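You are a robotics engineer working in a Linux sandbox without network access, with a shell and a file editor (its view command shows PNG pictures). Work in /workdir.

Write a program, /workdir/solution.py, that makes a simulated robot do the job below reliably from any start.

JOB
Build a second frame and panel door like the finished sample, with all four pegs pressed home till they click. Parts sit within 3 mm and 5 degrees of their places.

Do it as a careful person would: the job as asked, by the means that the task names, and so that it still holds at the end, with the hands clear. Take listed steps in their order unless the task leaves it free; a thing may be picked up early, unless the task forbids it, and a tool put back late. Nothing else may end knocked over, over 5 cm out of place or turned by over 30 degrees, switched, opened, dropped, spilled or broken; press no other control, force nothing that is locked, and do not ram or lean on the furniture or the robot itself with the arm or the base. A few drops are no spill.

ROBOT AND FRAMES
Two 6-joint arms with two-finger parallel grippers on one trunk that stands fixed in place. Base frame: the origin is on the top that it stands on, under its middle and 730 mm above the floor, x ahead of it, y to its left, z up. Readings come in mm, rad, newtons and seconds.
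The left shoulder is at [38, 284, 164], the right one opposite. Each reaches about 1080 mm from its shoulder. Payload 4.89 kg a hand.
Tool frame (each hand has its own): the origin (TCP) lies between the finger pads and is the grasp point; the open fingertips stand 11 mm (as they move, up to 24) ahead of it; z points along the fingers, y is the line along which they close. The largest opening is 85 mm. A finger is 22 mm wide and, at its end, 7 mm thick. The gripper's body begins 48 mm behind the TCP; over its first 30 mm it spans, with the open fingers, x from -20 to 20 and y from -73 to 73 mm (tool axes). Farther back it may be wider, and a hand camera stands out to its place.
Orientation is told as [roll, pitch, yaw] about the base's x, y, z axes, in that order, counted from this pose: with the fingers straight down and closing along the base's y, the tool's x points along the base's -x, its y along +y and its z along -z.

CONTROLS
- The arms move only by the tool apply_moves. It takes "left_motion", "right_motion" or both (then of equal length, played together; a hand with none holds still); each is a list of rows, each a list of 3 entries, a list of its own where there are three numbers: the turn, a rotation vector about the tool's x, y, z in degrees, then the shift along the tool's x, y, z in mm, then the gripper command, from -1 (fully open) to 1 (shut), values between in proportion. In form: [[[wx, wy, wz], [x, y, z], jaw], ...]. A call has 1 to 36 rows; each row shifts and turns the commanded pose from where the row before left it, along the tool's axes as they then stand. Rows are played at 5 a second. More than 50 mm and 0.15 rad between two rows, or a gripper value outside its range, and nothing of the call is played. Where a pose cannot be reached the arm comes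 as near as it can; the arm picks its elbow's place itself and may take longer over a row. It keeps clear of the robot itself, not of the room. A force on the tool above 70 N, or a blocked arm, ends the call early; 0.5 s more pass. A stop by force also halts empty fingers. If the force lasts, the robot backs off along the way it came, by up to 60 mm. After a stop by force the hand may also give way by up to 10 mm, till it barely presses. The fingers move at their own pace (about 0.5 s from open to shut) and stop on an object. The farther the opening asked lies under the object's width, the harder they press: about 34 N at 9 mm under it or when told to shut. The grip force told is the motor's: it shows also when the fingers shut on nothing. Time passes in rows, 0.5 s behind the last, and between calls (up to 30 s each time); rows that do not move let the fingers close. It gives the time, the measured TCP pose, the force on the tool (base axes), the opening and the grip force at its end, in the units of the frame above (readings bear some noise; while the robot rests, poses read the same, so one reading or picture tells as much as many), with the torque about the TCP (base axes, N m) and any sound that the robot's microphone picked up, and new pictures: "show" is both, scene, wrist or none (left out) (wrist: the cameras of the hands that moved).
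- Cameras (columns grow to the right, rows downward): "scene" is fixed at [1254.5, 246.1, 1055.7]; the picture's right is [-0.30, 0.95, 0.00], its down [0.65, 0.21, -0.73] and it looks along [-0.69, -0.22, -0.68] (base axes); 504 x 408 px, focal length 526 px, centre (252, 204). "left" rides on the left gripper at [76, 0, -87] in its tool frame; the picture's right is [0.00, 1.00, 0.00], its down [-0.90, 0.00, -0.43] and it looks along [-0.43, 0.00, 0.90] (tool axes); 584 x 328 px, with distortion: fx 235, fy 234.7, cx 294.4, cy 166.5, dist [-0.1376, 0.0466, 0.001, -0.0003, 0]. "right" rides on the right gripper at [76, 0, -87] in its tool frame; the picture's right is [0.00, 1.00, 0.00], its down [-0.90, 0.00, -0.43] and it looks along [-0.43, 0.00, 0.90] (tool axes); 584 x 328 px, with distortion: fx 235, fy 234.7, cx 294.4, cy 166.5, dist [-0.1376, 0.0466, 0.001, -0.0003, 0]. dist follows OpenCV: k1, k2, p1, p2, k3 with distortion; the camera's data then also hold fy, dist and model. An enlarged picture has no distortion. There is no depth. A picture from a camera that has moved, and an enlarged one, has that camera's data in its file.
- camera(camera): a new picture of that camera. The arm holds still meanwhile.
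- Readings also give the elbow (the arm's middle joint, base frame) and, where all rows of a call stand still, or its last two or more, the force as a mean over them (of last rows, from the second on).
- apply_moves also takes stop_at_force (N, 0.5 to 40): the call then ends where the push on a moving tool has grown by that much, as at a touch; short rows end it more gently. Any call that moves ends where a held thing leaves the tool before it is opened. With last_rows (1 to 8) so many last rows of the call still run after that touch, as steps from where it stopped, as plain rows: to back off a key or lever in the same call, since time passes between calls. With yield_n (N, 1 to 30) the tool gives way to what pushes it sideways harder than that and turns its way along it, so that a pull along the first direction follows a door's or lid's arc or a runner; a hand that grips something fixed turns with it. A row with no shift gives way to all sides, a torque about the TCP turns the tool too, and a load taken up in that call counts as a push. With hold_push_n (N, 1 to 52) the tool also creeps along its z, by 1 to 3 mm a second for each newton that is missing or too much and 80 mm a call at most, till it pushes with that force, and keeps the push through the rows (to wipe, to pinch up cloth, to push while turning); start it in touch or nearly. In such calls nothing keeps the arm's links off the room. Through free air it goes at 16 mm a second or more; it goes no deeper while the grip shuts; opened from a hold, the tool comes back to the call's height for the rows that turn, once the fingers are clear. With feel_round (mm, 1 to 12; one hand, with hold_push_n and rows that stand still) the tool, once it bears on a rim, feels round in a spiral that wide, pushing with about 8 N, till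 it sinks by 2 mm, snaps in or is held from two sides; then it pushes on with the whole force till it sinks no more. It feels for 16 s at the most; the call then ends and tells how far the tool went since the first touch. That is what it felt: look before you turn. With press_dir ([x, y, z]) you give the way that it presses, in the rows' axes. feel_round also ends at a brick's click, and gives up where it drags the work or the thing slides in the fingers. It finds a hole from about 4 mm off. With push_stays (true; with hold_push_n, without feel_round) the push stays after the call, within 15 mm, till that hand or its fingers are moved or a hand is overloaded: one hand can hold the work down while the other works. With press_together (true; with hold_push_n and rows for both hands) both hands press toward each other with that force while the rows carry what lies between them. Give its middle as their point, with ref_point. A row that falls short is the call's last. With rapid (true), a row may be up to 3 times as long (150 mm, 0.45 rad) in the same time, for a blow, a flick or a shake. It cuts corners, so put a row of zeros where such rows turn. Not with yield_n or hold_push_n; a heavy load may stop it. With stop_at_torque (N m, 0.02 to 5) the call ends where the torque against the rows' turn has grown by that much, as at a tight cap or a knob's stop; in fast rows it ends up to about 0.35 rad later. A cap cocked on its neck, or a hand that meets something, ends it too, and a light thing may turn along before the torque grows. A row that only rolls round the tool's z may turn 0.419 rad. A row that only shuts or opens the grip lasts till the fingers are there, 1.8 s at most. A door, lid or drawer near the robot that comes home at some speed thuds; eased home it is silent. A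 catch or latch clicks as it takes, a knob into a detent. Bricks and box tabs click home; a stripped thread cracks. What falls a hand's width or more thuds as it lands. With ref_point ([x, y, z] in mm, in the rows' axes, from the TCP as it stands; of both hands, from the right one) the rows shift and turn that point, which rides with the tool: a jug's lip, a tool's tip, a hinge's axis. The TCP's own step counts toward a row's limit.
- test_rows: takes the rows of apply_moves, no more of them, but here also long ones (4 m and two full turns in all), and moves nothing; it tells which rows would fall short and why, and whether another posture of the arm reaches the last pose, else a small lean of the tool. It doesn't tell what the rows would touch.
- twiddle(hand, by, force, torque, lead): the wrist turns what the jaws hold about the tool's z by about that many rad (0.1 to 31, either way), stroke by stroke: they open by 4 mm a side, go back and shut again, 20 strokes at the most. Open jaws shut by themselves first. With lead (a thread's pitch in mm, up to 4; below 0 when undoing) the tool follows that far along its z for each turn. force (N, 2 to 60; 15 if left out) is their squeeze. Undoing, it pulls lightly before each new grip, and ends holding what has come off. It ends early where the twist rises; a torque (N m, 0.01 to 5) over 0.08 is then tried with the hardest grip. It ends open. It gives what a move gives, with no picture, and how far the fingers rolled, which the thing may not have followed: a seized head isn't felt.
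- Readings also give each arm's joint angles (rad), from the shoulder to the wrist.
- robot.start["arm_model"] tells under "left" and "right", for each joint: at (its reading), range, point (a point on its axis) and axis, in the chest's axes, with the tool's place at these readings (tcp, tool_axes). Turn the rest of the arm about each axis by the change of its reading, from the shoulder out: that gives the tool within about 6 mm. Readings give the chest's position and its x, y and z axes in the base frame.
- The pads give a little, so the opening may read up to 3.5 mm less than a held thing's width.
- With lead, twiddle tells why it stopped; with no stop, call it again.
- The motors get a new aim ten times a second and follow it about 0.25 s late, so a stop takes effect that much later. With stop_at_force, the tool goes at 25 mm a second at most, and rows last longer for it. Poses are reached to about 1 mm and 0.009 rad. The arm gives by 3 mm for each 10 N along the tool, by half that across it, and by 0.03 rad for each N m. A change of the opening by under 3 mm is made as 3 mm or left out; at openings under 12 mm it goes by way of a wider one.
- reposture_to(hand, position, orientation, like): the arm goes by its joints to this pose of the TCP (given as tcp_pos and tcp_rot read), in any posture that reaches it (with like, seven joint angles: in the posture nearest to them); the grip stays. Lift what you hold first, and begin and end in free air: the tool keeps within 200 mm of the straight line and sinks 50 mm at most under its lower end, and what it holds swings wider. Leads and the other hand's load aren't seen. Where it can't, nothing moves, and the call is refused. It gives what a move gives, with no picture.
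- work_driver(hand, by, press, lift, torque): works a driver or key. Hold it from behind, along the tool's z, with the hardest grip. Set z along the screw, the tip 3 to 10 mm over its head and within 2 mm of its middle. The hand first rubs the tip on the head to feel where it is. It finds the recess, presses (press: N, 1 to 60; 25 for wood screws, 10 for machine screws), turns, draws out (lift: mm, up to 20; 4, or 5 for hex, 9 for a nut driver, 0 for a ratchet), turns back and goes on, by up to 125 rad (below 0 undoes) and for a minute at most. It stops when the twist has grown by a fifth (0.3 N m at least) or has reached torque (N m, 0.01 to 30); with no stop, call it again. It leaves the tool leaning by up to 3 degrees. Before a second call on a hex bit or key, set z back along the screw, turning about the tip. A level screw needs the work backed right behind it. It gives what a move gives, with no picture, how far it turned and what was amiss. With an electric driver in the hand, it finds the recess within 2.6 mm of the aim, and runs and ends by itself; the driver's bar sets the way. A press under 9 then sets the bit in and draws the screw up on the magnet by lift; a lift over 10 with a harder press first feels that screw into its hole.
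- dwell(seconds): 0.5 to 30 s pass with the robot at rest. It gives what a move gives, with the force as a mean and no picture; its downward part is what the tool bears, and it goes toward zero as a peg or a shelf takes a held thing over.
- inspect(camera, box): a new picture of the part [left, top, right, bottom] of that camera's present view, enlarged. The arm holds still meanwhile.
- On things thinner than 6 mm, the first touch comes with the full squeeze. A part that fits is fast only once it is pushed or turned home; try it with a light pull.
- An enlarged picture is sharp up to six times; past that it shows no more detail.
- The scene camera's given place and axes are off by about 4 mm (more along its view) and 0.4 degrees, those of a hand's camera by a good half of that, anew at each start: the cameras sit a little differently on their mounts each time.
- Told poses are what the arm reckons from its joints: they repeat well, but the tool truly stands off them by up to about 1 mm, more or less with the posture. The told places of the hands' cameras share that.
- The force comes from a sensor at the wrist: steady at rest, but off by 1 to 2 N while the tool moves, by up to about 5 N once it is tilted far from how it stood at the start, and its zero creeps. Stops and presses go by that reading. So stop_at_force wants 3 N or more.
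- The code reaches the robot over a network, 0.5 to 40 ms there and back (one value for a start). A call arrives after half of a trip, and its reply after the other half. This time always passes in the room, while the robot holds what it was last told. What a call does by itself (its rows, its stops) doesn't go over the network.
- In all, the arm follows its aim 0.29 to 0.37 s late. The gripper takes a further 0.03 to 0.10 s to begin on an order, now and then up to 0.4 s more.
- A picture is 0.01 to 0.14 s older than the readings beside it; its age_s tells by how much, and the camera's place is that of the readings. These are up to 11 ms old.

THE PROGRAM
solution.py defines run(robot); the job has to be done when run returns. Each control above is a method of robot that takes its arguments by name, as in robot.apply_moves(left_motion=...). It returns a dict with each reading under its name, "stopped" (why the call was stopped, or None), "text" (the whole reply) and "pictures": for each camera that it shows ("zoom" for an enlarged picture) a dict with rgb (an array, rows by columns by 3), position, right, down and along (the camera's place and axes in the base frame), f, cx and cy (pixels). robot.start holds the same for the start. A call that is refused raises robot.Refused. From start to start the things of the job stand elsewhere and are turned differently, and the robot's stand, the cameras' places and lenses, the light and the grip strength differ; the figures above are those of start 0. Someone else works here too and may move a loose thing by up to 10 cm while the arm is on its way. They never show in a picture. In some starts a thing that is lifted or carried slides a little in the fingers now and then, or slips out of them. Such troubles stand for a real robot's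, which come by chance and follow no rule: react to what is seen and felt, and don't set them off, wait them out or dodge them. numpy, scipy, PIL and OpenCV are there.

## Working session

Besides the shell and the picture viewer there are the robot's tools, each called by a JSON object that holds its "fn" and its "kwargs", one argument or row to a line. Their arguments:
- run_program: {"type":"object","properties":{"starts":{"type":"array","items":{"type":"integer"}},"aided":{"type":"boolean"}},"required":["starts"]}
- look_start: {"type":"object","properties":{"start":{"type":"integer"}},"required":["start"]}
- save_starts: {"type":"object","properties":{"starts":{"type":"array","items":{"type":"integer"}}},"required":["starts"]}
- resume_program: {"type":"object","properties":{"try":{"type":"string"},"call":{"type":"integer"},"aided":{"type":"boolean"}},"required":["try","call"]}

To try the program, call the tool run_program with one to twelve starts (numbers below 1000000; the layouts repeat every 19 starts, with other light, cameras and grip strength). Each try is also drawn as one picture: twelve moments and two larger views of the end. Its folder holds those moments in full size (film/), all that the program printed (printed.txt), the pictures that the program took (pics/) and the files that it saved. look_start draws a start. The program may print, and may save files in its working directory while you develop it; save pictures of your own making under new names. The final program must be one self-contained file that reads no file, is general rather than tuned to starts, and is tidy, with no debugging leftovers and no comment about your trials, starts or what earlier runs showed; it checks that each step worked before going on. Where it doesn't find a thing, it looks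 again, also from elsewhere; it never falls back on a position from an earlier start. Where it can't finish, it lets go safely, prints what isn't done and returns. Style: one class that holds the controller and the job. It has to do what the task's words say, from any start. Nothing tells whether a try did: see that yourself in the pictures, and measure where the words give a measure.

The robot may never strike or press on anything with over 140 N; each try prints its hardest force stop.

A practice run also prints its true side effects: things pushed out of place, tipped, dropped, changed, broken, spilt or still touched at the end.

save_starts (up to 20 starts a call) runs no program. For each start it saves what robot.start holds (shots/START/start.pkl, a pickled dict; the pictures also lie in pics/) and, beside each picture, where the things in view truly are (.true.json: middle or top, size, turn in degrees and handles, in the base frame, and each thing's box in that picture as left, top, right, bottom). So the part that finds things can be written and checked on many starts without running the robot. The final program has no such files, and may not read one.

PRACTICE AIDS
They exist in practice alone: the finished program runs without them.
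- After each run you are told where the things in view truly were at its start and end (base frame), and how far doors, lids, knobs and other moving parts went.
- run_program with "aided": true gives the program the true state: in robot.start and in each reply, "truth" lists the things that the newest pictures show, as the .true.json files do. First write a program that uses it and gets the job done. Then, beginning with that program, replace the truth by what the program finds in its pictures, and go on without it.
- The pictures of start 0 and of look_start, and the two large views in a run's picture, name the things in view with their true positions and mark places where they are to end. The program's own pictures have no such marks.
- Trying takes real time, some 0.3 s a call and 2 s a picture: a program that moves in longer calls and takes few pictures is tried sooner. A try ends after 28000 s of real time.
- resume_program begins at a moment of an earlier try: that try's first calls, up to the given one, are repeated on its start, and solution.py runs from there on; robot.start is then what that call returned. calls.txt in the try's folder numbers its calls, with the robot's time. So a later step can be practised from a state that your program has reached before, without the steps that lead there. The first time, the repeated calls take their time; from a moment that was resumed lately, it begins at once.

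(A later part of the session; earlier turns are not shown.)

View /workdir/dev/m.png

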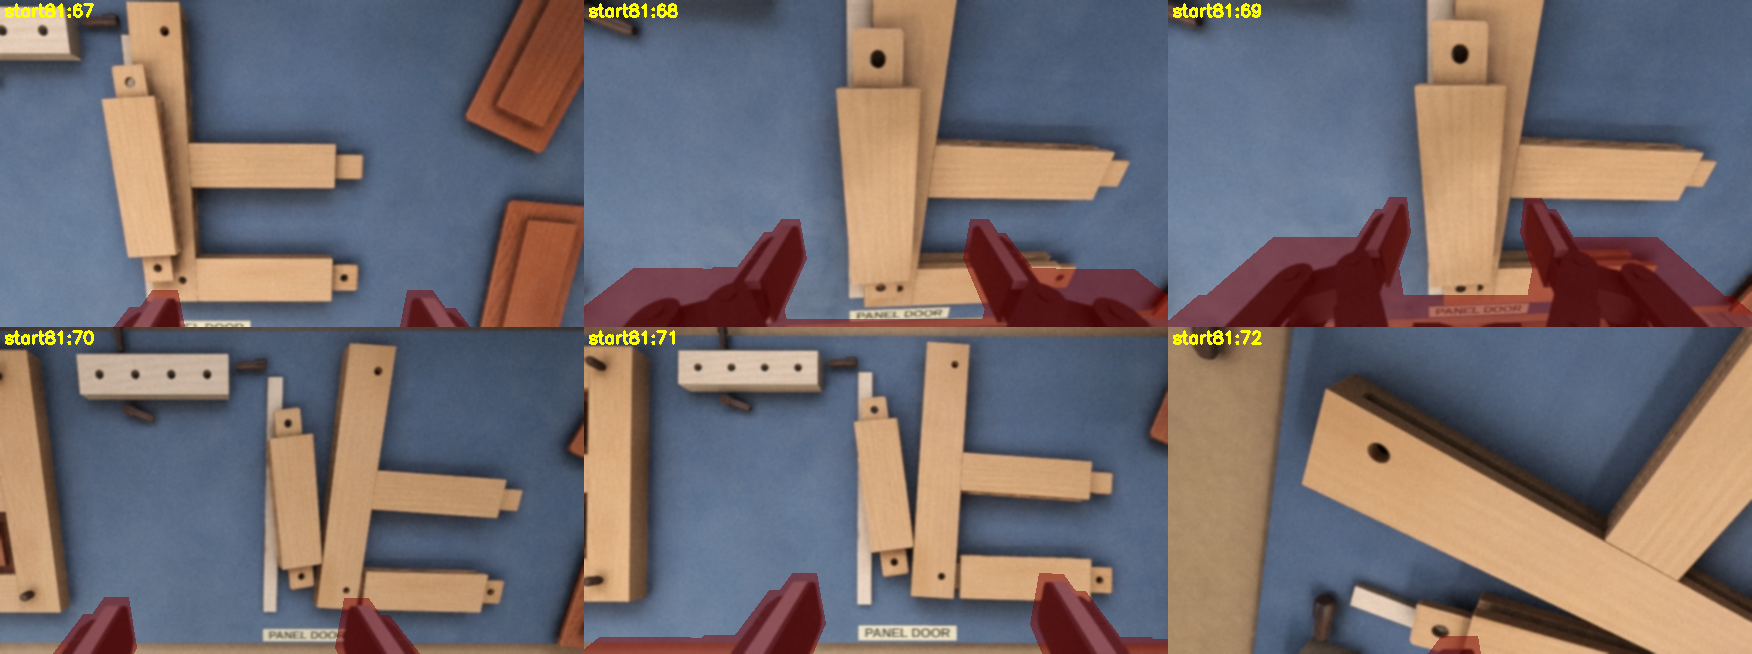

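```bash
cd /workdir; cat src/20_vision.py
```

```text
    # ------------------------------------------------------------------ pictures

    def make_view(self, hand, picture, pos, rot, opening):
        """Wraps an enlarged picture: colour balanced on the blue board, with the gripper masked."""
        rgb = cv2.GaussianBlur(picture["rgb"].astype(np.float32), (0, 0), 0.8)
        log = np.log(rgb + 6)
        blue = log[..., 2] - log[..., 0] > 0.2
        if blue.mean() > 0.2 and picture["f"] < 400:
            r, g, b = np.median(log[blue][::7], axis=0)
            self.balance[hand] = np.array([g - r - 0.24, 0.0, g - b + 0.22], np.float32)
        told = np.array([picture["right"], picture["down"], picture["along"]], float)
        view = SimpleNamespace(hand=hand, rgb=rgb, log=log + self.balance[hand], f=picture["f"],
                               centre=np.array([picture["cx"], picture["cy"]]) - 0.5,
                               told_eye=np.array(picture["position"], float),
                               told_axes=Rotation.from_matrix(told).as_matrix(),
                               clear=np.ones(rgb.shape[:2], np.uint8))
        self.remount(view)
        margin = 1.0 if self.mount[hand].any() else 3.0
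        for middle, axes, half in self.gripper_boxes(pos, rot, opening):
            self.fill(view.clear, view, self.corners((middle, axes, half + margin)), 0)
        view.dark = self.dark_mask(view)
        return view

    def remount(self, view):
        """Applies the measured error of the camera's mount to the place that the robot told."""
        shift, turn = np.split(self.mount[view.hand], 2)
        view.eye = view.told_eye + shift @ view.told_axes
        view.axes = Rotation.from_rotvec(turn).as_matrix().T @ view.told_axes

    @staticmethod
    def project(view, points):
        local = (points - view.eye) @ view.axes.T
        return view.f * local[..., :2] / np.maximum(local[..., 2:], 1.0) + view.centre

    def rays(self, view, pixels):
        flat = (pixels - view.centre) / view.f
        return self.unit(np.concatenate([flat, np.ones_like(flat[..., :1])], -1) @ view.axes)

    def on_plane(self, view, pixels, height):
        ray = self.rays(view, np.asarray(pixels, float))
        return view.eye + ray * (height - view.eye[2]) / np.minimum(ray[..., 2:], -0.01)

    @staticmethod
    def sample(image, pixels):
        """An image's values at a list or a grid of pixels."""
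        pixels = pixels.astype(np.float32)
        if pixels.ndim == 2:
            return cv2.remap(image, pixels[None], None, cv2.INTER_LINEAR)[0]
        return cv2.remap(image, pixels, None, cv2.INTER_LINEAR)

    def fill(self, image, view, points, value):
        """Paints the convex outline of these points."""
        outline = np.clip(self.project(view, points), -8000, 8000)
        cv2.fillConvexPoly(image, cv2.convexHull(np.round(outline).astype(np.int32)), value)

    def visible(self, view, points, others):
        """Which points lie in the picture, behind neither the gripper nor one of these things."""
        pixels = self.project(view, points)
        inside = np.all((pixels > 4) & (pixels < np.array(view.clear.shape[::-1]) - 5), axis=1)
        return inside & (self.sample(view.clear, pixels) > 0) & ~self.hidden(points, view.eye, self.boxes(others))

    @staticmethod
    def tinted(log, tint):
        """Where log colours have this tint, and a level that is higher inside such a thing than round it."""
        red, warm = log[..., 0] - log[..., 1], log[..., 0] - log[..., 2]
        if tint == "red":
            return red > 0.31, 1.5 * red
        if tint == "white":
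            return (warm > -0.15) & (warm < 0.29), log[..., 2]
        if tint == "blue":
            return warm < -0.2, -warm
        return (warm > 0.14) & (red < 0.33), log[..., 0]

    # ------------------------------------------------------------------ matching edges

    def edge_table(self, kind):
        """Points along the edges of a kind, with their direction and the two faces that meet there."""
        if kind not in self.edge_tables:
            rows, axes = [], np.eye(3)
            for size in KINDS[kind]["boxes"]:
                for i, j, k in ((0, 1, 2), (1, 0, 2)):
                    count = int(min(size[i] / 2.5, 30 + size[i] / 12))
                    for a, b in itertools.product((-1, 1), repeat=2):
                        base = (a * axes[j] + b * axes[k]) * size / 2
                        for t in np.linspace(3 - size[i] / 2, size[i] / 2 - 3, count):
                            rows.append((base + t * axes[i], axes[i], a * axes[j], b * axes[k], size))
            for hole in KINDS[kind]["holes"]:
                for angle in range(15, 360, 30):
                    ring = self.turned(angle)
                    rows.append((hole + HOLE_RADIUS * ring[:, 0], ring[:, 1], UP, UP, (99, 99, 99)))
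            self.edge_tables[kind] = [np.array(column, float) for column in zip(*rows)]
        return self.edge_tables[kind]

    def box_outline(self, kind, eye, focal):
        """The edges that a part shows to an eye in its own frame, but for those that nearly coincide."""
        points, along, first, second, size = self.edge_table(kind)
        sight = eye - points
        scale = focal / np.sum(sight ** 2, 1)
        narrowest = np.minimum(np.sum(first * sight, 1) * np.sum(np.abs(second) * size, 1),
                               np.sum(second * sight, 1) * np.sum(np.abs(first) * size, 1)) * scale
        outward = first + second
        own = [(np.zeros(3), np.eye(3), np.array(box) / 2) for box in KINDS[kind]["boxes"]]
        keep = ((narrowest <= 0) | (narrowest > 4)) & ~self.hidden(points + 0.05 * outward, eye, own)
        return points[keep], along[keep], outward[keep] * [1, 1, 0.2]

    def peg_outline(self, eye):
        """A peg's outline, seen from an eye in its own frame."""
        axis, slant = np.array([1.0, 0.0, 0.0]), self.unit(eye)[0]
        side = self.unit(np.cross(axis, eye))
        front = np.cross(side, axis)
        stations, radii = np.array(PEG_PROFILE).T
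        rows = []
        for x in np.r_[np.linspace(-14, -5.5, 8), np.linspace(-1.5, 12.5, 11), 14.2, 15.4]:
            for way in (side, -side):
                rows.append((x * axis + np.interp(x, stations, radii) * way, axis - 0.5 * way * (x > 13.3), way))
        for end in (-1, 1):
            x, radius = PEG_PROFILE[np.argmax(end * stations * math.sqrt(1 - slant ** 2) + radii * abs(slant))]
            for angle in np.linspace(-0.8, 0.8, 8):
                spoke = math.copysign(math.cos(angle), -end * slant) * front + math.sin(angle) * side
                rows.append((x * axis + radius * spoke, np.cross(axis, spoke), end * axis))
        points, along, outward = (np.array(column) for column in zip(*rows))
        return points, self.unit(along), 0.3 * outward

    def edge_hits(self, part, view, others, reach):
        """Looks across each visible edge for the step in colour nearest to it, up to reach mm away.

        Gives the model's points, the normals of the planes of sight through the steps, each point's
        distance from its plane, how clear each step is, and whether its edge runs lengthwise.
        """
        eye = (view.eye - part.pos) @ part.rot
        edges = self.peg_outline(eye) if part.kind == "peg" else self.box_outline(part.kind, eye, view.f)
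        points, along, outward = (column @ part.rot.T for column in edges)
        points = points + part.pos
        near = [p for p in others if p is not part and p.kind != "board" and np.linalg.norm(p.pos - part.pos) < 600]
        seam = self.distance(points + outward * [2.5, 2.5, 1] - UP, self.boxes(near)) < 0
        keep = self.visible(view, points + outward, near) & ~seam
        if keep.sum() < 4:
            return np.zeros((0, 3)), np.zeros((0, 3)), np.zeros(0), np.zeros(0), np.zeros(0, bool)
        points, along = points[keep], along[keep]
        pixels = self.project(view, points)
        tangent = self.unit(self.project(view, points + along) - pixels)
        across = tangent[:, ::-1] * [1, -1]
        width = max(reach * view.f / np.median((points - view.eye) @ view.axes[2]), 2.0)
        steps = np.arange(-math.ceil(width) - 2, math.ceil(width) + 3)
        line = pixels[:, None] + steps[None, :, None] * across[:, None]
        profile = sum(self.sample(view.rgb, line + t * tangent[:, None]) for t in (-1.5, 0, 1.5)) / 3
        level = profile.mean(axis=(1, 2))[:, None] + 25
        slope = np.linalg.norm(profile[:, 2:] - profile[:, :-2], axis=2) / level
        before, here, after = slope[:, :-2], slope[:, 1:-1], slope[:, 2:]
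        merit = np.sqrt(here) * ((here >= before) & (here > after)) * np.exp(-0.7 * (steps[2:-2] / width) ** 2)
        merit *= self.sample(view.clear, line[:, 2:-2]) > 0
        pick = np.arange(len(points)), merit.argmax(1)
        bend = np.minimum(before[pick] - 2 * here[pick] + after[pick], -1e-6)
        offset = steps[2:-2][pick[1]] + np.clip(0.5 * (before[pick] - after[pick]) / bend, -0.5, 0.5)
        normals = self.unit(np.cross(self.rays(view, pixels + offset[:, None] * across), along))
        clear = np.clip((here[pick] - 0.03) / 0.07, 0, 1) * (merit[pick] > 0)
        return points, normals, np.sum(normals * (points - view.eye), 1), clear, np.abs(along @ part.rot[:, 0]) > 0.99

    def fit(self, parts, views, others=(), reaches=(5, 3, 2, 1.2, 1.2), free=False, hand=None):
        """Moves the parts (and, if a hand is named, its camera's mount) till their edges match the views.

        Parts keep their height and tilt unless they are free. Each one's support becomes the share of
        its visible edges that match, with more weight on the worse of the lengthwise and crosswise ones.
        """
        scene = list(parts) + list(others)
        moved = np.zeros((len(parts), 6))
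        size = 6 * len(parts) + 6
        first_mount = self.mount[hand] if hand else None
        for reach in reaches:
            system, pull = np.zeros((size, size)), np.zeros(size)
            for n, part in enumerate(parts):
                own = np.r_[6 * n:6 * n + 6, size - 6:size]
                agree, shown = np.zeros(2), np.zeros(2)
                for view in views:
                    points, normals, gaps, clear, lengthwise = self.edge_hits(part, view, scene, reach)
                    weight = clear / (1 + (gaps / (0.35 * reach)) ** 2) ** 2
                    slopes = np.hstack([normals, np.cross(points - part.pos, normals), -normals @ view.axes.T,
                                        -np.cross(points - view.eye, normals) @ view.axes.T])
                    system[np.ix_(own, own)] += slopes.T @ (slopes * weight[:, None])
                    pull[own] -= slopes.T @ (gaps * weight)
                    grain = np.linalg.norm(part.pos - view.eye) / view.f
                    agree += np.bincount(lengthwise, clear * (np.abs(gaps) < max(0.6, 1.3 * grain)), 2)
                    shown += np.bincount(lengthwise, minlength=2)
                overall = agree.sum() / max(shown.sum(), 20)
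                part.support = (overall + np.min((agree + 4 * overall) / (shown + 4))) / 2
                turning = 0.05 * max(KINDS[part.kind]["boxes"][-1]) ** 2
                stiff = np.array([0.2, 0.2, 0.3, 100, 100, turning] if free else [0.3, 0.3, 1e6, 1e10, 1e10, turning])
                system[own[:6], own[:6]] += stiff
                pull[own[:6]] -= stiff * moved[n] * (0.1 if free else 1)
            loose = np.array([0.3] * 3 + [1e5] * 3) if hand else np.full(6, 1e14)
            system[-6:, -6:] += np.diag(loose)
            if hand:
                pull[-6:] -= loose * (self.mount[hand] - first_mount)
            step = np.linalg.solve(system, pull).reshape(-1, 6)
            moved += step[:-1]
            for part, change in zip(parts, step):
                part.pos = part.pos + change[:3]
                part.rot = Rotation.from_rotvec(change[3:]).as_matrix() @ part.rot
            if hand:
                self.mount[hand] = self.mount[hand] + step[-1]
                for view in views:
                    self.remount(view)
        return parts[0]

    def best_fit(self, part, views, others, reaches):
        """A fitted copy of a part. A neighbouring edge can hold a fit back, so a poor one is tried from all round."""
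        best = self.fit([self.copy(part)], views, others, reaches)
        for x, y, yaw in NUDGES if 0.15 < best.support < 0.8 and part.kind in WOODEN else ():
            nudged = self.new_part(part.kind, part.pos + part.rot @ [x, y, 0], self.turned(yaw) @ part.rot)
            if self.fit([nudged], views, others, (2.5, 2, 1.5, 1, reaches[-1])).support > best.support + 0.02:
                best = nudged
            if best.support > 0.9:
                break
        return best

    # ------------------------------------------------------------------ finding parts

    def outline_maps(self, views, tint, height, middle, reach, cell):
        """Seen from above at this height: the inward flow over a tint's edges, and where the tint lies."""
        xs, ys = (np.arange(-(r // cell), r // cell + 1) * cell + m for m, r in zip(middle, reach))
        grid = np.stack(np.broadcast_arrays(xs[None], ys[:, None], height), -1)
        total = np.zeros((3,) + grid.shape[:2], np.float32)
        count = np.zeros(grid.shape[:2], np.float32)
        for view in views:
            pixels = self.project(view, grid)
            seen = cv2.erode(self.sample(view.clear, pixels), np.ones((5, 5), np.uint8)).astype(np.float32)
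            inside, level = self.tinted(self.sample(view.log, pixels), tint)
            slope = np.array(np.gradient(cv2.GaussianBlur(level, (0, 0), 0.9)))
            slope /= np.maximum(np.hypot(*slope), 0.07)
            total += seen * np.concatenate([slope, inside[None]])
            count += seen
        total /= np.maximum(count, 1)
        flow = -(np.gradient(total[0], axis=0) + np.gradient(total[1], axis=1))
        return cv2.GaussianBlur(flow, (0, 0), 0.7), total[2]

    def candidates(self, views, kind, middle, reach, most, lift=0.0, on_edge=False):
        """The best places for a part of this kind, this far over the board, by its outline and colour."""
        cell, spec = 5.0 if kind == "board" else 2.0, KINDS[kind]
        shapes = spec["boxes"][-1:] if kind == "panel" else spec["boxes"]
        if on_edge:
            shapes = [(length, height, width) for length, width, height in shapes]
        top = spec["mid"] + shapes[0][2] / 2 + lift
        flow, inside = self.outline_maps(views, spec["tint"], top, middle, reach, cell)
        sizes = [(round(length / cell), round(width / cell)) for length, width, _ in shapes]
        perimeter = 2 * (sizes[-1][0] + sizes[0][1])
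        centre = (np.array(flow.shape[::-1]) - 1) / 2
        found = []
        for yaw in np.arange(-90, 90, 0.5 if kind == "board" else 2.0):
            warp = cv2.getRotationMatrix2D(centre, yaw, 1.0)
            span = np.abs(warp[:, :2]) @ centre
            warp[:, 2] += span - centre
            canvas = tuple(int(2 * s) + 1 for s in span)
            turned = cv2.warpAffine(flow, warp, canvas)
            score = sum(cv2.boxFilter(turned, -1, size, normalize=False) for size in sizes)
            if len(sizes) == 2:
                score -= cv2.boxFilter(turned, -1, (sizes[0][0], sizes[1][1]), normalize=False)
            filled = cv2.boxFilter(cv2.warpAffine(inside, warp, canvas), -1, sizes[0])
            score *= np.minimum(filled / {"sample": 0.6, "board": 0.4}.get(kind, 0.9), 1) ** 2 / perimeter
            for _ in range(most):
                _, best, _, spot = cv2.minMaxLoc(score)
                xy = middle + ((np.array(spot) - 0.5 * (1 - np.array(sizes[0]) % 2) - span) @ warp[:, :2]) * cell
                found.append((best, xy, yaw))
                cv2.circle(score, spot, 12, 0.0, -1)
        kept = []
        for best, xy, yaw in sorted(found, key=lambda entry: -entry[0]):
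            if best > 0.2 and len(kept) < most and all(np.linalg.norm(xy - p.pos[:2]) > 24 for p in kept):
                kept.append(self.part_at(kind, xy, yaw))
        return kept

    def settle(self, guess, views, others):
        """The pose of a part near this guess: flat if that explains the views, else tilted."""
        turns = (0, 180) if guess.kind == "stile" else (0,)
        flats = [self.fit([self.part_at(guess.kind, guess.pos, self.heading(guess) + turn)], views, others)
                 for turn in turns]
        best = max(flats, key=lambda part: part.support)
        if best.support < 0.75:
            best = max((self.best_fit(flat, views, others, (1.2,)) for flat in flats), key=lambda part: part.support)
        if best.support < 0.75 and guess.kind in WOODEN:
            tilts = []
            for flat, lean in itertools.product(flats, ((0, 0), (18, 0), (-18, 0), (0, 7), (0, -7))):
                part = self.copy(flat)
                part.rot = flat.rot @ Rotation.from_euler("xy", lean, degrees=True).as_matrix()
                tilts.append(self.fit([part], views, others, (7, 6, 5, 4, 3, 2, 1.5, 1.2, 1.2), free=True))
            leaning = max(tilts, key=lambda part: part.support)
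            if leaning.support > best.support + 0.1 and leaning.pos[2] > 8:
                return leaning
        return best

    def overlaps(self, part, others):
        """Whether a good share of this part lies where one of the others is."""
        return np.mean(self.distance(self.footprint(part), self.boxes(others)) < 0) > 0.3

    def find(self, views, kinds, wanted, middle, reach, known):
        """The best supported parts of these look-alike kinds that do not lie where a known thing is."""
        found = []
        ranked = itertools.zip_longest(*(self.candidates(views, kind, middle, reach, wanted + 6) for kind in kinds))
        for guess in filter(None, itertools.chain(*ranked)):
            if not self.overlaps(guess, list(known) + [part for part in found if part.support > 0.65]):
                fits = [self.settle(self.part_at(kind, guess.pos, self.heading(guess)), views, known) for kind in kinds]
                found.append(max(fits, key=lambda part: part.support))
                if sum(part.support > 0.65 for part in found) >= wanted:
                    break
        kept = []
        for part in sorted(found, key=lambda part: -part.support):
            if part.support > 0.45 and len(kept) < wanted and not self.overlaps(part, list(known) + kept):
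                kept.append(part)
        return kept

    def unexplained(self, view, known):
        """A copy of a view in which the edges of these things are masked."""
        clear = view.clear.copy()
        for thing in known:
            points = self.box_outline(thing.kind, (view.eye - thing.pos) @ thing.rot, view.f)[0]
            for pixel in np.clip(self.project(view, thing.pos + points @ thing.rot.T), -8000, 8000):
                cv2.circle(clear, np.round(pixel).astype(int).tolist(), 3, 0, -1)
        return SimpleNamespace(**{**vars(view), "clear": clear})

    def find_fallen(self, views, kind, middle, reach, known):
        """Poses for a part of this kind that lies on known things or stands on its edge."""
        postures = [(5, 0, 0), (20, 0, 0)] + [(5, 0, 180), (20, 0, 180)] * (kind == "stile")     # lift, roll and turn
        postures += [(15, 90, 0)] * (kind != "panel")
        found = []
        for view, (lift, roll, turn) in itertools.product(views, postures):
            for guess in self.candidates([view], kind, middle, reach, 6, lift, roll > 0):
                guess.rot = guess.rot @ Rotation.from_euler("zx", [turn, roll], degrees=True).as_matrix()
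                part = self.resting(guess, known)
                if not self.is_flat(part):
                    found.append(self.fit([part], views, known, (8, 7, 6, 5, 4, 3, 2, 1.5, 1.2), free=True))
        return found

    def find_fence(self, views, board, others):
        """The white strip that crosses the board near its middle."""
        def whiteness(fence):
            grid = np.array(list(itertools.product(np.linspace(-128, 128, 20), np.linspace(-6.5, 6.5, 7), [2.7])))
            top, total, count = fence.pos + grid @ fence.rot.T, 0.0, 100
            for view in views:
                white, level = self.tinted(self.sample(view.log, self.project(view, top)), "white")
                total += np.sum(white * np.exp(level) * self.visible(view, top, others))
                count += self.visible(view, top, []).sum()
            return total / count

        guess = max((self.beside(board, "fence", 0, y, 0) for y in range(-170, 170, 3)), key=whiteness)
        fits = [self.fit([self.beside(guess, "fence", 0, y, 0)], views, others) for y in (0, -4, 4)]
        return max(fits, key=lambda fence: fence.support * whiteness(fence))

    def groove_contrast(self, rail, view, side, others):
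        """How sharply a groove's lips show on one side of a rail; None if that side is hidden."""
        along, heights = np.meshgrid(np.linspace(-55, 55, 45), np.arange(-7, 7.1, 0.5))
        local = np.stack([along, np.full_like(along, side * 22.7), heights], -1)
        points = rail.pos + local @ rail.rot.T
        seen = self.visible(view, points.reshape(-1, 3), others).reshape(along.shape)[heights[:, 0] > -5].all(axis=0)
        if seen.sum() < 10:
            return None
        profile = np.median(self.sample(view.log, self.project(view, points))[:, seen].mean(axis=2), axis=1)
        step, middles = np.abs(profile[3:] - profile[:-3]), heights[3:, 0] - 0.75
        return step[np.abs(middles - 3.5) < 2].max() + step[np.abs(middles + 3.5) < 1.5].max()

    # ------------------------------------------------------------------ finding pegs

    @staticmethod
    def brush(view, radius):
        """A round kernel of about this radius on the board."""
        size = 2 * round(radius * view.f / (view.eye[2] - BOARD_TOP)) + 1
        return cv2.getStructuringElement(cv2.MORPH_ELLIPSE, (size, size))

    def dark_mask(self, view):
        """Where a picture has the dark, reddish brown of the pegs; shadows are bluer or yellower."""
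        log = cv2.GaussianBlur(view.log, (0, 0), max(0.3, 0.5 * view.f / (view.eye[2] - BOARD_TOP)))
        red, green, blue = np.moveaxis(log, -1, 0)
        dark = blue < np.percentile(np.where(red - green > 0.33, red - 0.3, blue)[view.clear > 0], 70) - 0.35
        brown = dark & (red - 2 * green + blue > 0.025) & (red - green > -0.02) & (red - green < 0.33)
        return cv2.morphologyEx(brown.astype(np.uint8), cv2.MORPH_CLOSE, self.brush(view, 1.5)) & view.clear

    def dark_spots(self, view, others):
        """The dark patches of about a peg's size that no known thing explains, the likeliest first."""
        mask = view.dark.copy()
        for part in others:
            if part.kind in ("sample", "peg"):
                middle, rot, half = self.boxes([part])[0]
                self.fill(mask, view, self.corners((middle, rot, half + [1, 1, 15 if part.kind == "sample" else 1])), 0)
            for hole in KINDS[part.kind]["holes"]:
                self.fill(mask, view, self.corners((part.pos + part.rot @ hole, part.rot, np.array([5.0, 5.0, 0]))), 0)
        scale = view.f / (view.eye[2] - BOARD_TOP)
        brush, wood = self.brush(view, 2.2), self.boxes(part for part in others if part.kind in WOODEN)
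        count, labels = cv2.connectedComponents(cv2.morphologyEx(mask, cv2.MORPH_OPEN, brush))
        spots = []
        for label in range(1, count):
            patch = (labels == label).astype(np.uint8)
            pixels = np.argwhere(patch)[:, ::-1]
            area = len(pixels) / scale ** 2
            if 50 < area < 1200:
                points = self.on_plane(view, pixels, PART_TOP + 4)
                on_wood = np.mean(self.distance(points - 14 * UP, wood) < 1) > 0.8
                points = points if on_wood else self.on_plane(view, pixels, KINDS["peg"]["mid"])
                spreads, ways = np.linalg.eigh(np.cov(points[:, :2].T))
                rim = cv2.dilate(patch, brush) > cv2.dilate(patch, None)
                contrast = np.median(view.log[rim], axis=0) - np.median(view.log[patch > 0], axis=0)
                contrast = max(contrast[0], 0.25) if on_wood else contrast[2]
                behind = self.hidden(points, view.eye, wood).mean()
                merit = contrast * min(area / 200, 1) * min(11 ** 2 / spreads[1], 1) * (1 - 0.6 * behind)
                spots.append(SimpleNamespace(pos=points.mean(axis=0), eye=view.eye, merit=merit,
                                             yaw=math.degrees(math.atan2(ways[1, 1], ways[0, 1]))))
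        return sorted(spots, key=lambda spot: -spot.merit)

    def peg_cover(self, peg, views, others):
        """The share of a peg's visible body that the pictures show dark."""
        rings = [(x, r * math.cos(a), r * math.sin(a)) for x in np.linspace(-15, 14, 14)
                 for r, a in ((0, 0), (2.5, 0), (2.5, 1.6), (2.5, 3.1), (2.5, 4.7))]
        points = peg.pos + np.array(rings) @ peg.rot.T
        dark = [self.sample(view.dark, self.project(view, points))[self.visible(view, points, others)]
                for view in views]
        return np.concatenate(dark).sum() / max(sum(map(len, dark)), 15 * len(views))

    def stored_pegs(self, views, others):
        """The pegs that stand in the holes of the block, as far as slanting views show them."""
        found = []
        blocks = [thing for thing in others if thing.kind == "block"]
        for block, hole in itertools.product(blocks, KINDS["block"]["holes"]):
            peg = self.new_part("peg", block.pos + block.rot @ hole + 2.4 * UP, self.turned(0, 90))
            showing = [view for view in views if self.visible(view, peg.pos[None] + 16 * UP, others)[0]
                       and self.unit(view.eye - peg.pos)[2] < 0.975]
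            if showing and self.peg_cover(peg, showing, others) > 0.75:
                found.append(self.fit([peg], showing, others, (2, 1.5, 1)))
        return [peg for peg in found if peg.support > 0.6]

    def settle_peg(self, spot, views, others):
        """The pose of the peg that makes this dark patch: lying, leaning or standing. None if there is none."""
        ray = self.unit(spot.pos - spot.eye)
        best = None
        ends = (0, 180)
        stages = [itertools.product((15.4, 4.4), ends, [3], [0]),
                  itertools.product((11.0, 19.0), ends, (-25, 25), [0]),
                  itertools.product((28.0, 40.0), [0], (90, -90), [0]),
                  itertools.product((29.4, 37.4), ends, [3], [0]),
                  itertools.product([15.4], (-25, 0, 25, 155, 180, 205), [3], (-13, 13))]
        for stage in stages:
            for height, turn, slope, shift in stage:
                rot = self.turned(spot.yaw + turn, slope)
                shown = height + (7 if abs(slope) == 90 else 0)
                pos = spot.pos + ray * (shown - spot.pos[2]) / ray[2] + (height - shown) * UP + shift * rot[:, 0]
                peg = self.fit([self.new_part("peg", pos, rot)], views, others, (5, 4, 3, 2, 1.5, 1, 0.8), free=True)
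                peg.rot = self.turned(self.heading(peg), self.slope(peg))
                peg.support *= self.peg_cover(peg, views, others) ** 2 * (peg.pos[2] > 1)
                if best is None or peg.support > best.support:
                    best = peg
            if best.support > 0.8:
                break
        return self.rested(best, views, others) if best.support > 0.45 else None

    def rested(self, peg, views, others):
        """Sets a measured peg down on the table, the board or a part, where that is what it lies on."""
        outside = np.max(np.abs((peg.pos - self.board.pos) @ self.board.rot)[:2] - [175, 530])
        floors = [0.0] * int(outside > -17) + [BOARD_TOP] * int(outside < 17)
        axis = peg.pos * [1, 1, 0] + np.outer(np.linspace(-13, 13, 9), self.turned(self.heading(peg))[:, 0])
        wood = self.boxes(thing for thing in others if thing.kind in WOODEN)
        floors += [top for top in (PART_TOP, PART_MID + 3) if self.distance(axis + (top - 2) * UP, wood).min() < 0][:1]
        for slope in (PEG_SLOPE, self.slope(peg)):
            height = min((floor + self.peg_height(slope) for floor in floors), key=lambda z: abs(z - peg.pos[2]))
            if abs(height - peg.pos[2]) < 7 and abs(slope - self.slope(peg)) < 16:
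                lying = self.new_part("peg", [*peg.pos[:2], height], self.turned(self.heading(peg), slope))
                self.fit([lying], views, others, (3, 2, 1.5, 1))
                if abs(slope - self.slope(peg)) < 5 or lying.support > peg.support - 0.12:
                    peg.pos, peg.rot = lying.pos, lying.rot
                    break
        return peg
```

```bash
cd /workdir; cat src/30_arm.py; cat dev/mk.sh dev/mks.sh dev/sm.sh dev/sub.py
```

```text
    # ------------------------------------------------------------------ the arms

    def tool(self, yaw, pitch=0.0):
        """The tool's axes: a positive pitch swings the fingers toward the camera's side."""
        return self.turned(yaw, pitch) @ FINGERS_DOWN

    def pose(self, hand):
        rot = Rotation.from_euler("xyz", self.reply[f"{hand}_tcp_rot"]).as_matrix() @ FINGERS_DOWN
        return np.array(self.reply[f"{hand}_tcp_pos"], float), rot

    def opening(self):
        return self.reply[f"{self.hand}_opening"]

    def reach(self, hand, pos, rot):
        """What the arm has to spare at this pose (below zero if it must not go there), and its wrist's roll."""
        base, side = self.base[hand], SIDE[hand]
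        x, y, z = (pos - 242 * rot[:, 2] - base).tolist()
        radius = math.hypot(x, y)
        if radius < 200:
            return -999.0, 0.0
        bearing = math.atan2(y, x) + side * math.asin(134 / radius)
        cos, sin = math.cos(bearing), math.sin(bearing)
        lean = math.atan2(rot[0, 2] * cos + rot[1, 2] * sin, -rot[2, 2])
        out, up = x * cos + y * sin - 100 * math.cos(lean), z - 100 * math.sin(lean)
        span = math.hypot(out, up)
        if not 130 < span < 810:
            return -999.0, 0.0
        lift = math.atan2(up, out) + math.acos((425 ** 2 + span ** 2 - 392 ** 2) / (850 * span))
        elbow = base[0] + 425 * math.cos(lift) * cos + min(0.0, 138 * side * sin)
        link = np.array([cos * math.cos(lean), sin * math.cos(lean), math.sin(lean)]) @ rot
        roll = math.degrees(math.atan2(-link[1], -link[0]))
        spare = min(810 - span, elbow - ELBOW_LIMIT, base[2] + up - 130, 3 * (168 - abs(roll)),
                    math.hypot(*(pos - base)[:2]) - 150, base[0] + x - WRIST_LIMIT)
        return spare, roll

    def tall_things(self):
        """Boxes round the arms' feet, the post, the parked hand and the strip beyond the board's left end."""
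        square = np.eye(3)
        tall = [(base * [1, 1, 0], square, np.array([68, 68, 230])) for base in self.base.values()]
        tall.append((np.zeros(3), square, np.array([35, 35, 900])))
        tall += [(self.aim[hand][0] + 170 * UP, square, np.array([110, 110, 200]))
                 for hand in self.parked if hand != self.hand]
        if self.board:
            tall.append((self.board.pos + self.board.rot @ [-160, 870, 0], self.board.rot, np.array([52, 300, 215])))
        return tall

    @staticmethod
    def box_points(boxes, count):
        grid = np.array(list(itertools.product(np.linspace(-1, 1, count), repeat=3)))
        return np.vstack([middle + (grid * half) @ rot.T for middle, rot, half in boxes])

    @classmethod
    @functools.lru_cache(maxsize=64)
    def hand_points(cls, opening):
        """Points over the fingers, and over the rest of the hand with its camera, in the tool's frame."""
        boxes = cls.gripper_boxes(np.zeros(3), np.eye(3), opening)
        behind = [(np.array(middle), np.eye(3), np.array(half))
                  for middle, half in (((81, 0, -98), (26, 24, 24)), ((0, 0, -190), (40, 40, 110)))]
        return cls.box_points(boxes[:4], 5), cls.box_points(boxes[4:] + behind, 4)

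    @staticmethod
    def between(start, goal, step, whole_turns=0, bulge=0.0, timing=0):
        """Poses from one pose to another; the turn comes early (timing 1), evenly (0) or late (-1)."""
        (first, axes), (last, end_axes) = start, goal
        change = axes.T @ end_axes
        tip = np.cross(UP, change[:, 2])
        swing = tip * math.acos(min(1.0, change[2, 2])) / max(np.linalg.norm(tip), 1e-9)
        twist = (Rotation.from_rotvec(-swing) * Rotation.from_matrix(change)).as_rotvec()[2] + 2 * math.pi * whole_turns
        count = math.ceil(max((np.linalg.norm(last - first) + 3 * bulge) / step,
                              (1 + abs(timing)) * (np.linalg.norm(swing) + abs(twist)) / 0.14, 1))
        shares = np.arange(1, count + 1)[:, None] / count
        turns = shares + timing * shares * (1 - shares)
        rots = axes @ (Rotation.from_rotvec(turns * swing) * Rotation.from_rotvec(turns * twist * UP)).as_matrix()
        return list(zip(first + shares * (last - first) + np.sin(math.pi * shares) * [bulge, 0, 0], rots))

    def route(self, hand, start, goal, cargo=None):
        """Poses through free air that keep the arm, the hand and its cargo (points in its frame) clear; or None.

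        A cargo is not swung out over the table's edge.
        """
        points = self.hand_points(self.jaw[hand])[1][::3]
        points = points if cargo is None else np.vstack([points, cargo])
        tall = self.tall_things()
        allowed = min([12.0] + [self.distance(pos + points @ rot.T, tall).min() - 2 for pos, rot in (start, goal)])
        spare, roll = self.reach(hand, *start)
        farthest = math.inf if cargo is None else max(start[0][0], goal[0][0], 470) + 10
        for bulge, timing, turns in itertools.product((0, 60, 130), (0, -1, 1), (0, 1, -1)):
            poses = self.between(start, goal, 45 if cargo is None else 32, turns, bulge, timing)
            spares, rolls = np.array([self.reach(hand, *pose) for pose in poses]).T
            if (spares.min() > min(-15.0, spare - 1) and np.abs(np.diff(rolls, prepend=roll)).max() < 90
                    and all(pos[0] < farthest and self.distance(pos + points @ rot.T, tall).min() > allowed
                            for pos, rot in poses)):
                return poses
        return None

    def rows(self, poses):
        """The rows of a move that takes the working hand from its last aim through these poses."""
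        pos, rot = self.aim[self.hand]
        rows = []
        for new_pos, new_rot in poses:
            turn = np.degrees(Rotation.from_matrix(rot.T @ new_rot).as_rotvec())
            rows.append([turn.tolist(), ((new_pos - pos) @ rot).tolist(), 1 - 2 * self.jaw[self.hand] / 85])
            pos, rot = new_pos, new_rot
        return rows

    def unobstructed(self, legs):
        """Whether the robot itself lets the working hand pass through these lists of poses."""
        stride = sum(map(len, legs)) // (36 - len(legs)) + 1
        rows = self.rows([pose for leg in legs for pose in leg[::-stride][::-1]])
        return "fall short" not in self.robot.test_rows(**{f"{self.hand}_motion": rows})["text"]

    def send(self, rows, **options):
        """Plays rows with the working hand, and listens for a click."""
        self.reply = self.robot.apply_moves(**{f"{self.hand}_motion": rows}, **options)
        self.clicks += any(sound in self.reply["text"] for sound in ("snap", "click"))
        if self.reply["stopped"]:
            self.aim[self.hand] = self.pose(self.hand)

    def play(self, poses, **options):
        """Takes the working hand through these poses. Tells whether it got to the end unstopped."""
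        self.parked.discard(self.hand)
        rows = self.rows(poses + poses[-1:])
        for first in range(0, len(rows), 36):
            self.send(rows[first:first + 36], **options)
            if self.reply["stopped"]:
                return False
        self.aim[self.hand] = poses[-1]
        return True

    def follow(self, poses):
        """Plays poses through free air, where nothing should stop the hand."""
        if not self.play(poses):
            raise RuntimeError(f"a move was stopped: {self.reply['stopped']}")
        pos, rot = self.pose(self.hand)
        miss = max(np.linalg.norm(pos - poses[-1][0]), 2 * self.angle_between(rot, poses[-1][1]))
        if miss > 2.5:
            self.aim[self.hand] = pos, rot
        if miss > 22:
            raise RuntimeError("the arm fell short")

    def move(self, pos, rot=None, step=25.0):
        start = self.aim[self.hand]
        self.follow(self.between(start, (pos, start[1] if rot is None else rot), step))

    def feel(self, pos, force, rot=None, step=2.0):
        """Moves straight on till it gets there or the push has grown by this force. Tells whether it got there."""
        start = self.aim[self.hand]
        return self.play(self.between(start, (pos, start[1] if rot is None else rot), step), stop_at_force=force)

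    def press(self, force, shift=(0, 0, 0)):
        """Presses down with this force while moving by this shift."""
        pos, rot = start = self.aim[self.hand]
        self.play([start] * 5 + self.between(start, (pos + shift, rot), 2.5), hold_push_n=force)

    def ease_off(self):
        """Lifts the hand off what it has pressed on. Gives the height that it had."""
        pos, rot = self.aim[self.hand] = self.pose(self.hand)
        self.play(self.between((pos, rot), (pos + 35 * UP, rot), 7.0))
        self.aim[self.hand] = self.pose(self.hand)
        self.rise()
        return pos[2]

    def trim(self, pos, rot):
        """Goes to a pose nearby, and takes out what the arm misses it by."""
        self.move(pos, rot)
        for _ in range(2):
            here = self.pose(self.hand)
            if np.linalg.norm(here[0] - pos) < 0.4 and self.angle_between(here[1], rot) < 0.25:
                break
            self.aim[self.hand] = here
            self.move(pos, rot)

    def set_jaw(self, opening):
        self.jaw[self.hand] = min(opening, 85.0)
        self.send(self.rows([self.aim[self.hand]]))

    def close_on(self, width):
        """Grips a thing of this width. The jaws halt just short of a broad one, so that they do not strike it."""
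        if width > 20:
            self.set_jaw(width + 1.5)
        self.set_jaw(max(width - 12, 0))
        if self.reply["stopped"]:
            self.set_jaw(self.jaw[self.hand])

    def rise(self):
        """Lifts the hand straight up till it is clear of the board."""
        pos = self.aim[self.hand][0]
        if pos[2] < CLEAR_HEIGHT - 1:
            self.move(np.array([pos[0], pos[1], CLEAR_HEIGHT]), step=15.0)

    def travel(self, hand, pos, rot, then=()):
        """Takes a hand through free air to this pose, if it can get there and along the legs that follow."""
        self.use(hand)
        self.rise()
        if not self.load:
            self.jaw[hand] = 85.0
        start, cargo = self.aim[hand], self.load and self.load.points
        hub = np.array([430.0, 90.0 * SIDE[hand], 110.0 if self.load else 150.0])
        low = np.minimum(start[0], [np.inf, np.inf, 150.0]), start[1]
        for lead, stops in itertools.product(([], [low]), ([], [(hub, rot)], [(hub, start[1])])):
            stops = [start, *lead, *stops, (pos, rot)]
            legs = [self.route(hand, first, second, cargo) for first, second in zip(stops, stops[1:])]
            if None not in legs and self.unobstructed(legs + list(then)):
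                self.follow(sum(legs, []))
                return True
        return False

    def park(self):
        """Lifts the working hand high out of the other one's way."""
        hand, side = self.hand, SIDE[self.hand]
        if hand not in self.parked:
            if not self.travel(hand, np.array([190.0, 90.0 * side, 640.0]), self.tool(-47 * side)):
                raise RuntimeError("there is no way to the resting place")
            self.parked.add(hand)

    def use(self, hand):
        """Makes this hand the working one."""
        if hand != self.hand:
            self.park()
            self.hand = hand

    # ------------------------------------------------------------------ looking

    def lens_of(self, hand, picture):
        """A hand camera's data, with its place and axes in the tool's frame."""
        pos, rot = self.pose(hand)
        return SimpleNamespace(place=(picture["position"] - pos) @ rot,
                               axes=np.array([picture["right"], picture["down"], picture["along"]]) @ rot,
                               f=picture["f"], centre=np.array([picture["cx"], picture["cy"]]),
                               dist=picture["dist"][:2], size=np.array(picture["rgb"].shape[1::-1]))

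    def raw_pixels(self, hand, pos, rot, points):
        """Where points fall in the hand camera's own, distorted picture."""
        lens = self.lens[hand]
        local = ((points - pos) @ rot - lens.place) @ lens.axes.T
        flat = local[:, :2] / np.maximum(local[:, 2:], 1.0)
        square = np.minimum(np.sum(flat ** 2, axis=1, keepdims=True), 3.0)
        return lens.centre + lens.f * flat * (1 + lens.dist[0] * square + lens.dist[1] * square ** 2)

    def snap(self, points, border=10.0):
        """An enlarged picture from the working hand that frames these points."""
        hand, size = self.hand, self.lens[self.hand].size
        pos, rot = self.pose(hand)
        padded = np.vstack([points + border * np.array([x, y, 0]) for x in (-1, 1) for y in (-1, 1)])
        pixels = np.clip(self.raw_pixels(hand, pos, rot, padded), 0, size)
        low, high = pixels.min(axis=0), pixels.max(axis=0)
        half = size / 2 * np.clip(np.max((high - low) / size), 0.2, 1.0)
        middle = np.clip((low + high) / 2, half, size - half)
        box = [round(float(edge)) for edge in (*(middle - half), *(middle + half))]
        picture = self.robot.inspect(camera=hand, box=box)["pictures"]["zoom"]
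        return self.make_view(hand, picture, pos, rot, min(self.opening(), 85.0))

    def look(self, points, offset, hands=HANDS, border=10.0):
        """A view of these points from about this offset from their middle."""
        middle = (points.min(axis=0) + points.max(axis=0)) / 2
        options = []
        for hand in hands:
            roll_now = self.reach(hand, *self.aim[hand])[1]
            for yaw, pitch, shift in itertools.product(range(-180, 180, 30), (-12, 0, 13, 26, 42), (0, 50, 110)):
                rot = self.tool(yaw, pitch)
                pos = middle + offset + [shift, 0, 0] - rot @ self.lens[hand].place
                spare, roll = self.reach(hand, pos, rot)
                if spare > 0 and pos[2] >= CLEAR_HEIGHT:
                    pixels = self.raw_pixels(hand, pos, rot, points) / self.lens[hand].size
                    outside = np.maximum(np.abs(pixels - [0.5, 0.35]) - [0.33, 0.3], 0).sum(axis=1).mean()
                    cost = 150 * outside + abs(roll - roll_now) / 90 + shift / 10 + 4 * (hand != self.hand)
                    options.append((cost + 10 / (spare + 5), hand, pos, rot))
        for _, hand, pos, rot in sorted(options, key=lambda option: option[0])[:25]:
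            if self.clearance(pos, rot, 85.0, self.tall_things())[1] > 15 and self.travel(hand, pos, rot):
                return self.snap(points, border)
        raise RuntimeError("there is no place to look from")
#!/bin/bash
# dev/mk.sh [state.pkl] : builds solution.py with the dev hooks
cd /workdir
cat src/*.py dev/hooks.py > solution.py
if [ -n "$1" ]; then python3 - "$1" >> solution.py <<'P'
import sys,base64,re
f=sys.argv[1]; print('STATE=(%d,%r)'%(int(re.findall(r'state(\d+)',f)[0]),base64.b64encode(open(f,'rb').read())))
P
sed -i 's/^        self.attempt(self.park)$/        pass/; /^        self.hand = "right"$/d; s/recovery, setbacks = \[self.survey, self.inspect_door\], 0/recovery, setbacks = [], 0/' solution.py
fi
python3 -m py_compile solution.py
#!/bin/bash
# dev/mks.sh PWOOD PPEG MAXDROPS WOODONLY [state]
cd /workdir; dev/mk.sh $5; echo "PWOOD,PPEG,MAXDROPS,WOODONLY=$1,$2,$3,$4" >> solution.py; cat dev/stress.py >> solution.py; python3 -m py_compile solution.py
#!/bin/bash
# dev/sm.sh NNN : one-screen summary of every try of a run
for d in /workdir/runs/$1_*; do echo "== $(basename $d) snaps $(grep -c 'heard: snap' $d/log.txt) thuds $(grep -c 'thud' $d/log.txt) $(tail -1 $d/printed.txt)"; grep -E '!!|Traceback|Error' $d/log.txt | sed -E 's/^ *([0-9]+) +[0-9]+ +/  \1 /; s/a move was stopped: stopped in //; s/; the commanded.*//' | cut -c1-110 | uniq | head -${N:-12}; grep 'Not done' $d/printed.txt; done
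def sub(f,a,b):
    f='/workdir/src/'+f.replace('.py','')+'.py' if '/' not in f else f
    s=open(f).read(); assert s.count(a)==1,(f,a,s.count(a)); open(f,'w').write(s.replace(a,b))
def between(f,a,b,new):
    f='/workdir/src/'+f+'.py'; s=open(f).read(); i=s.index(a); j=s.index(b,i) if b else len(s); open(f,'w').write(s[:i]+new+s[j:])
```

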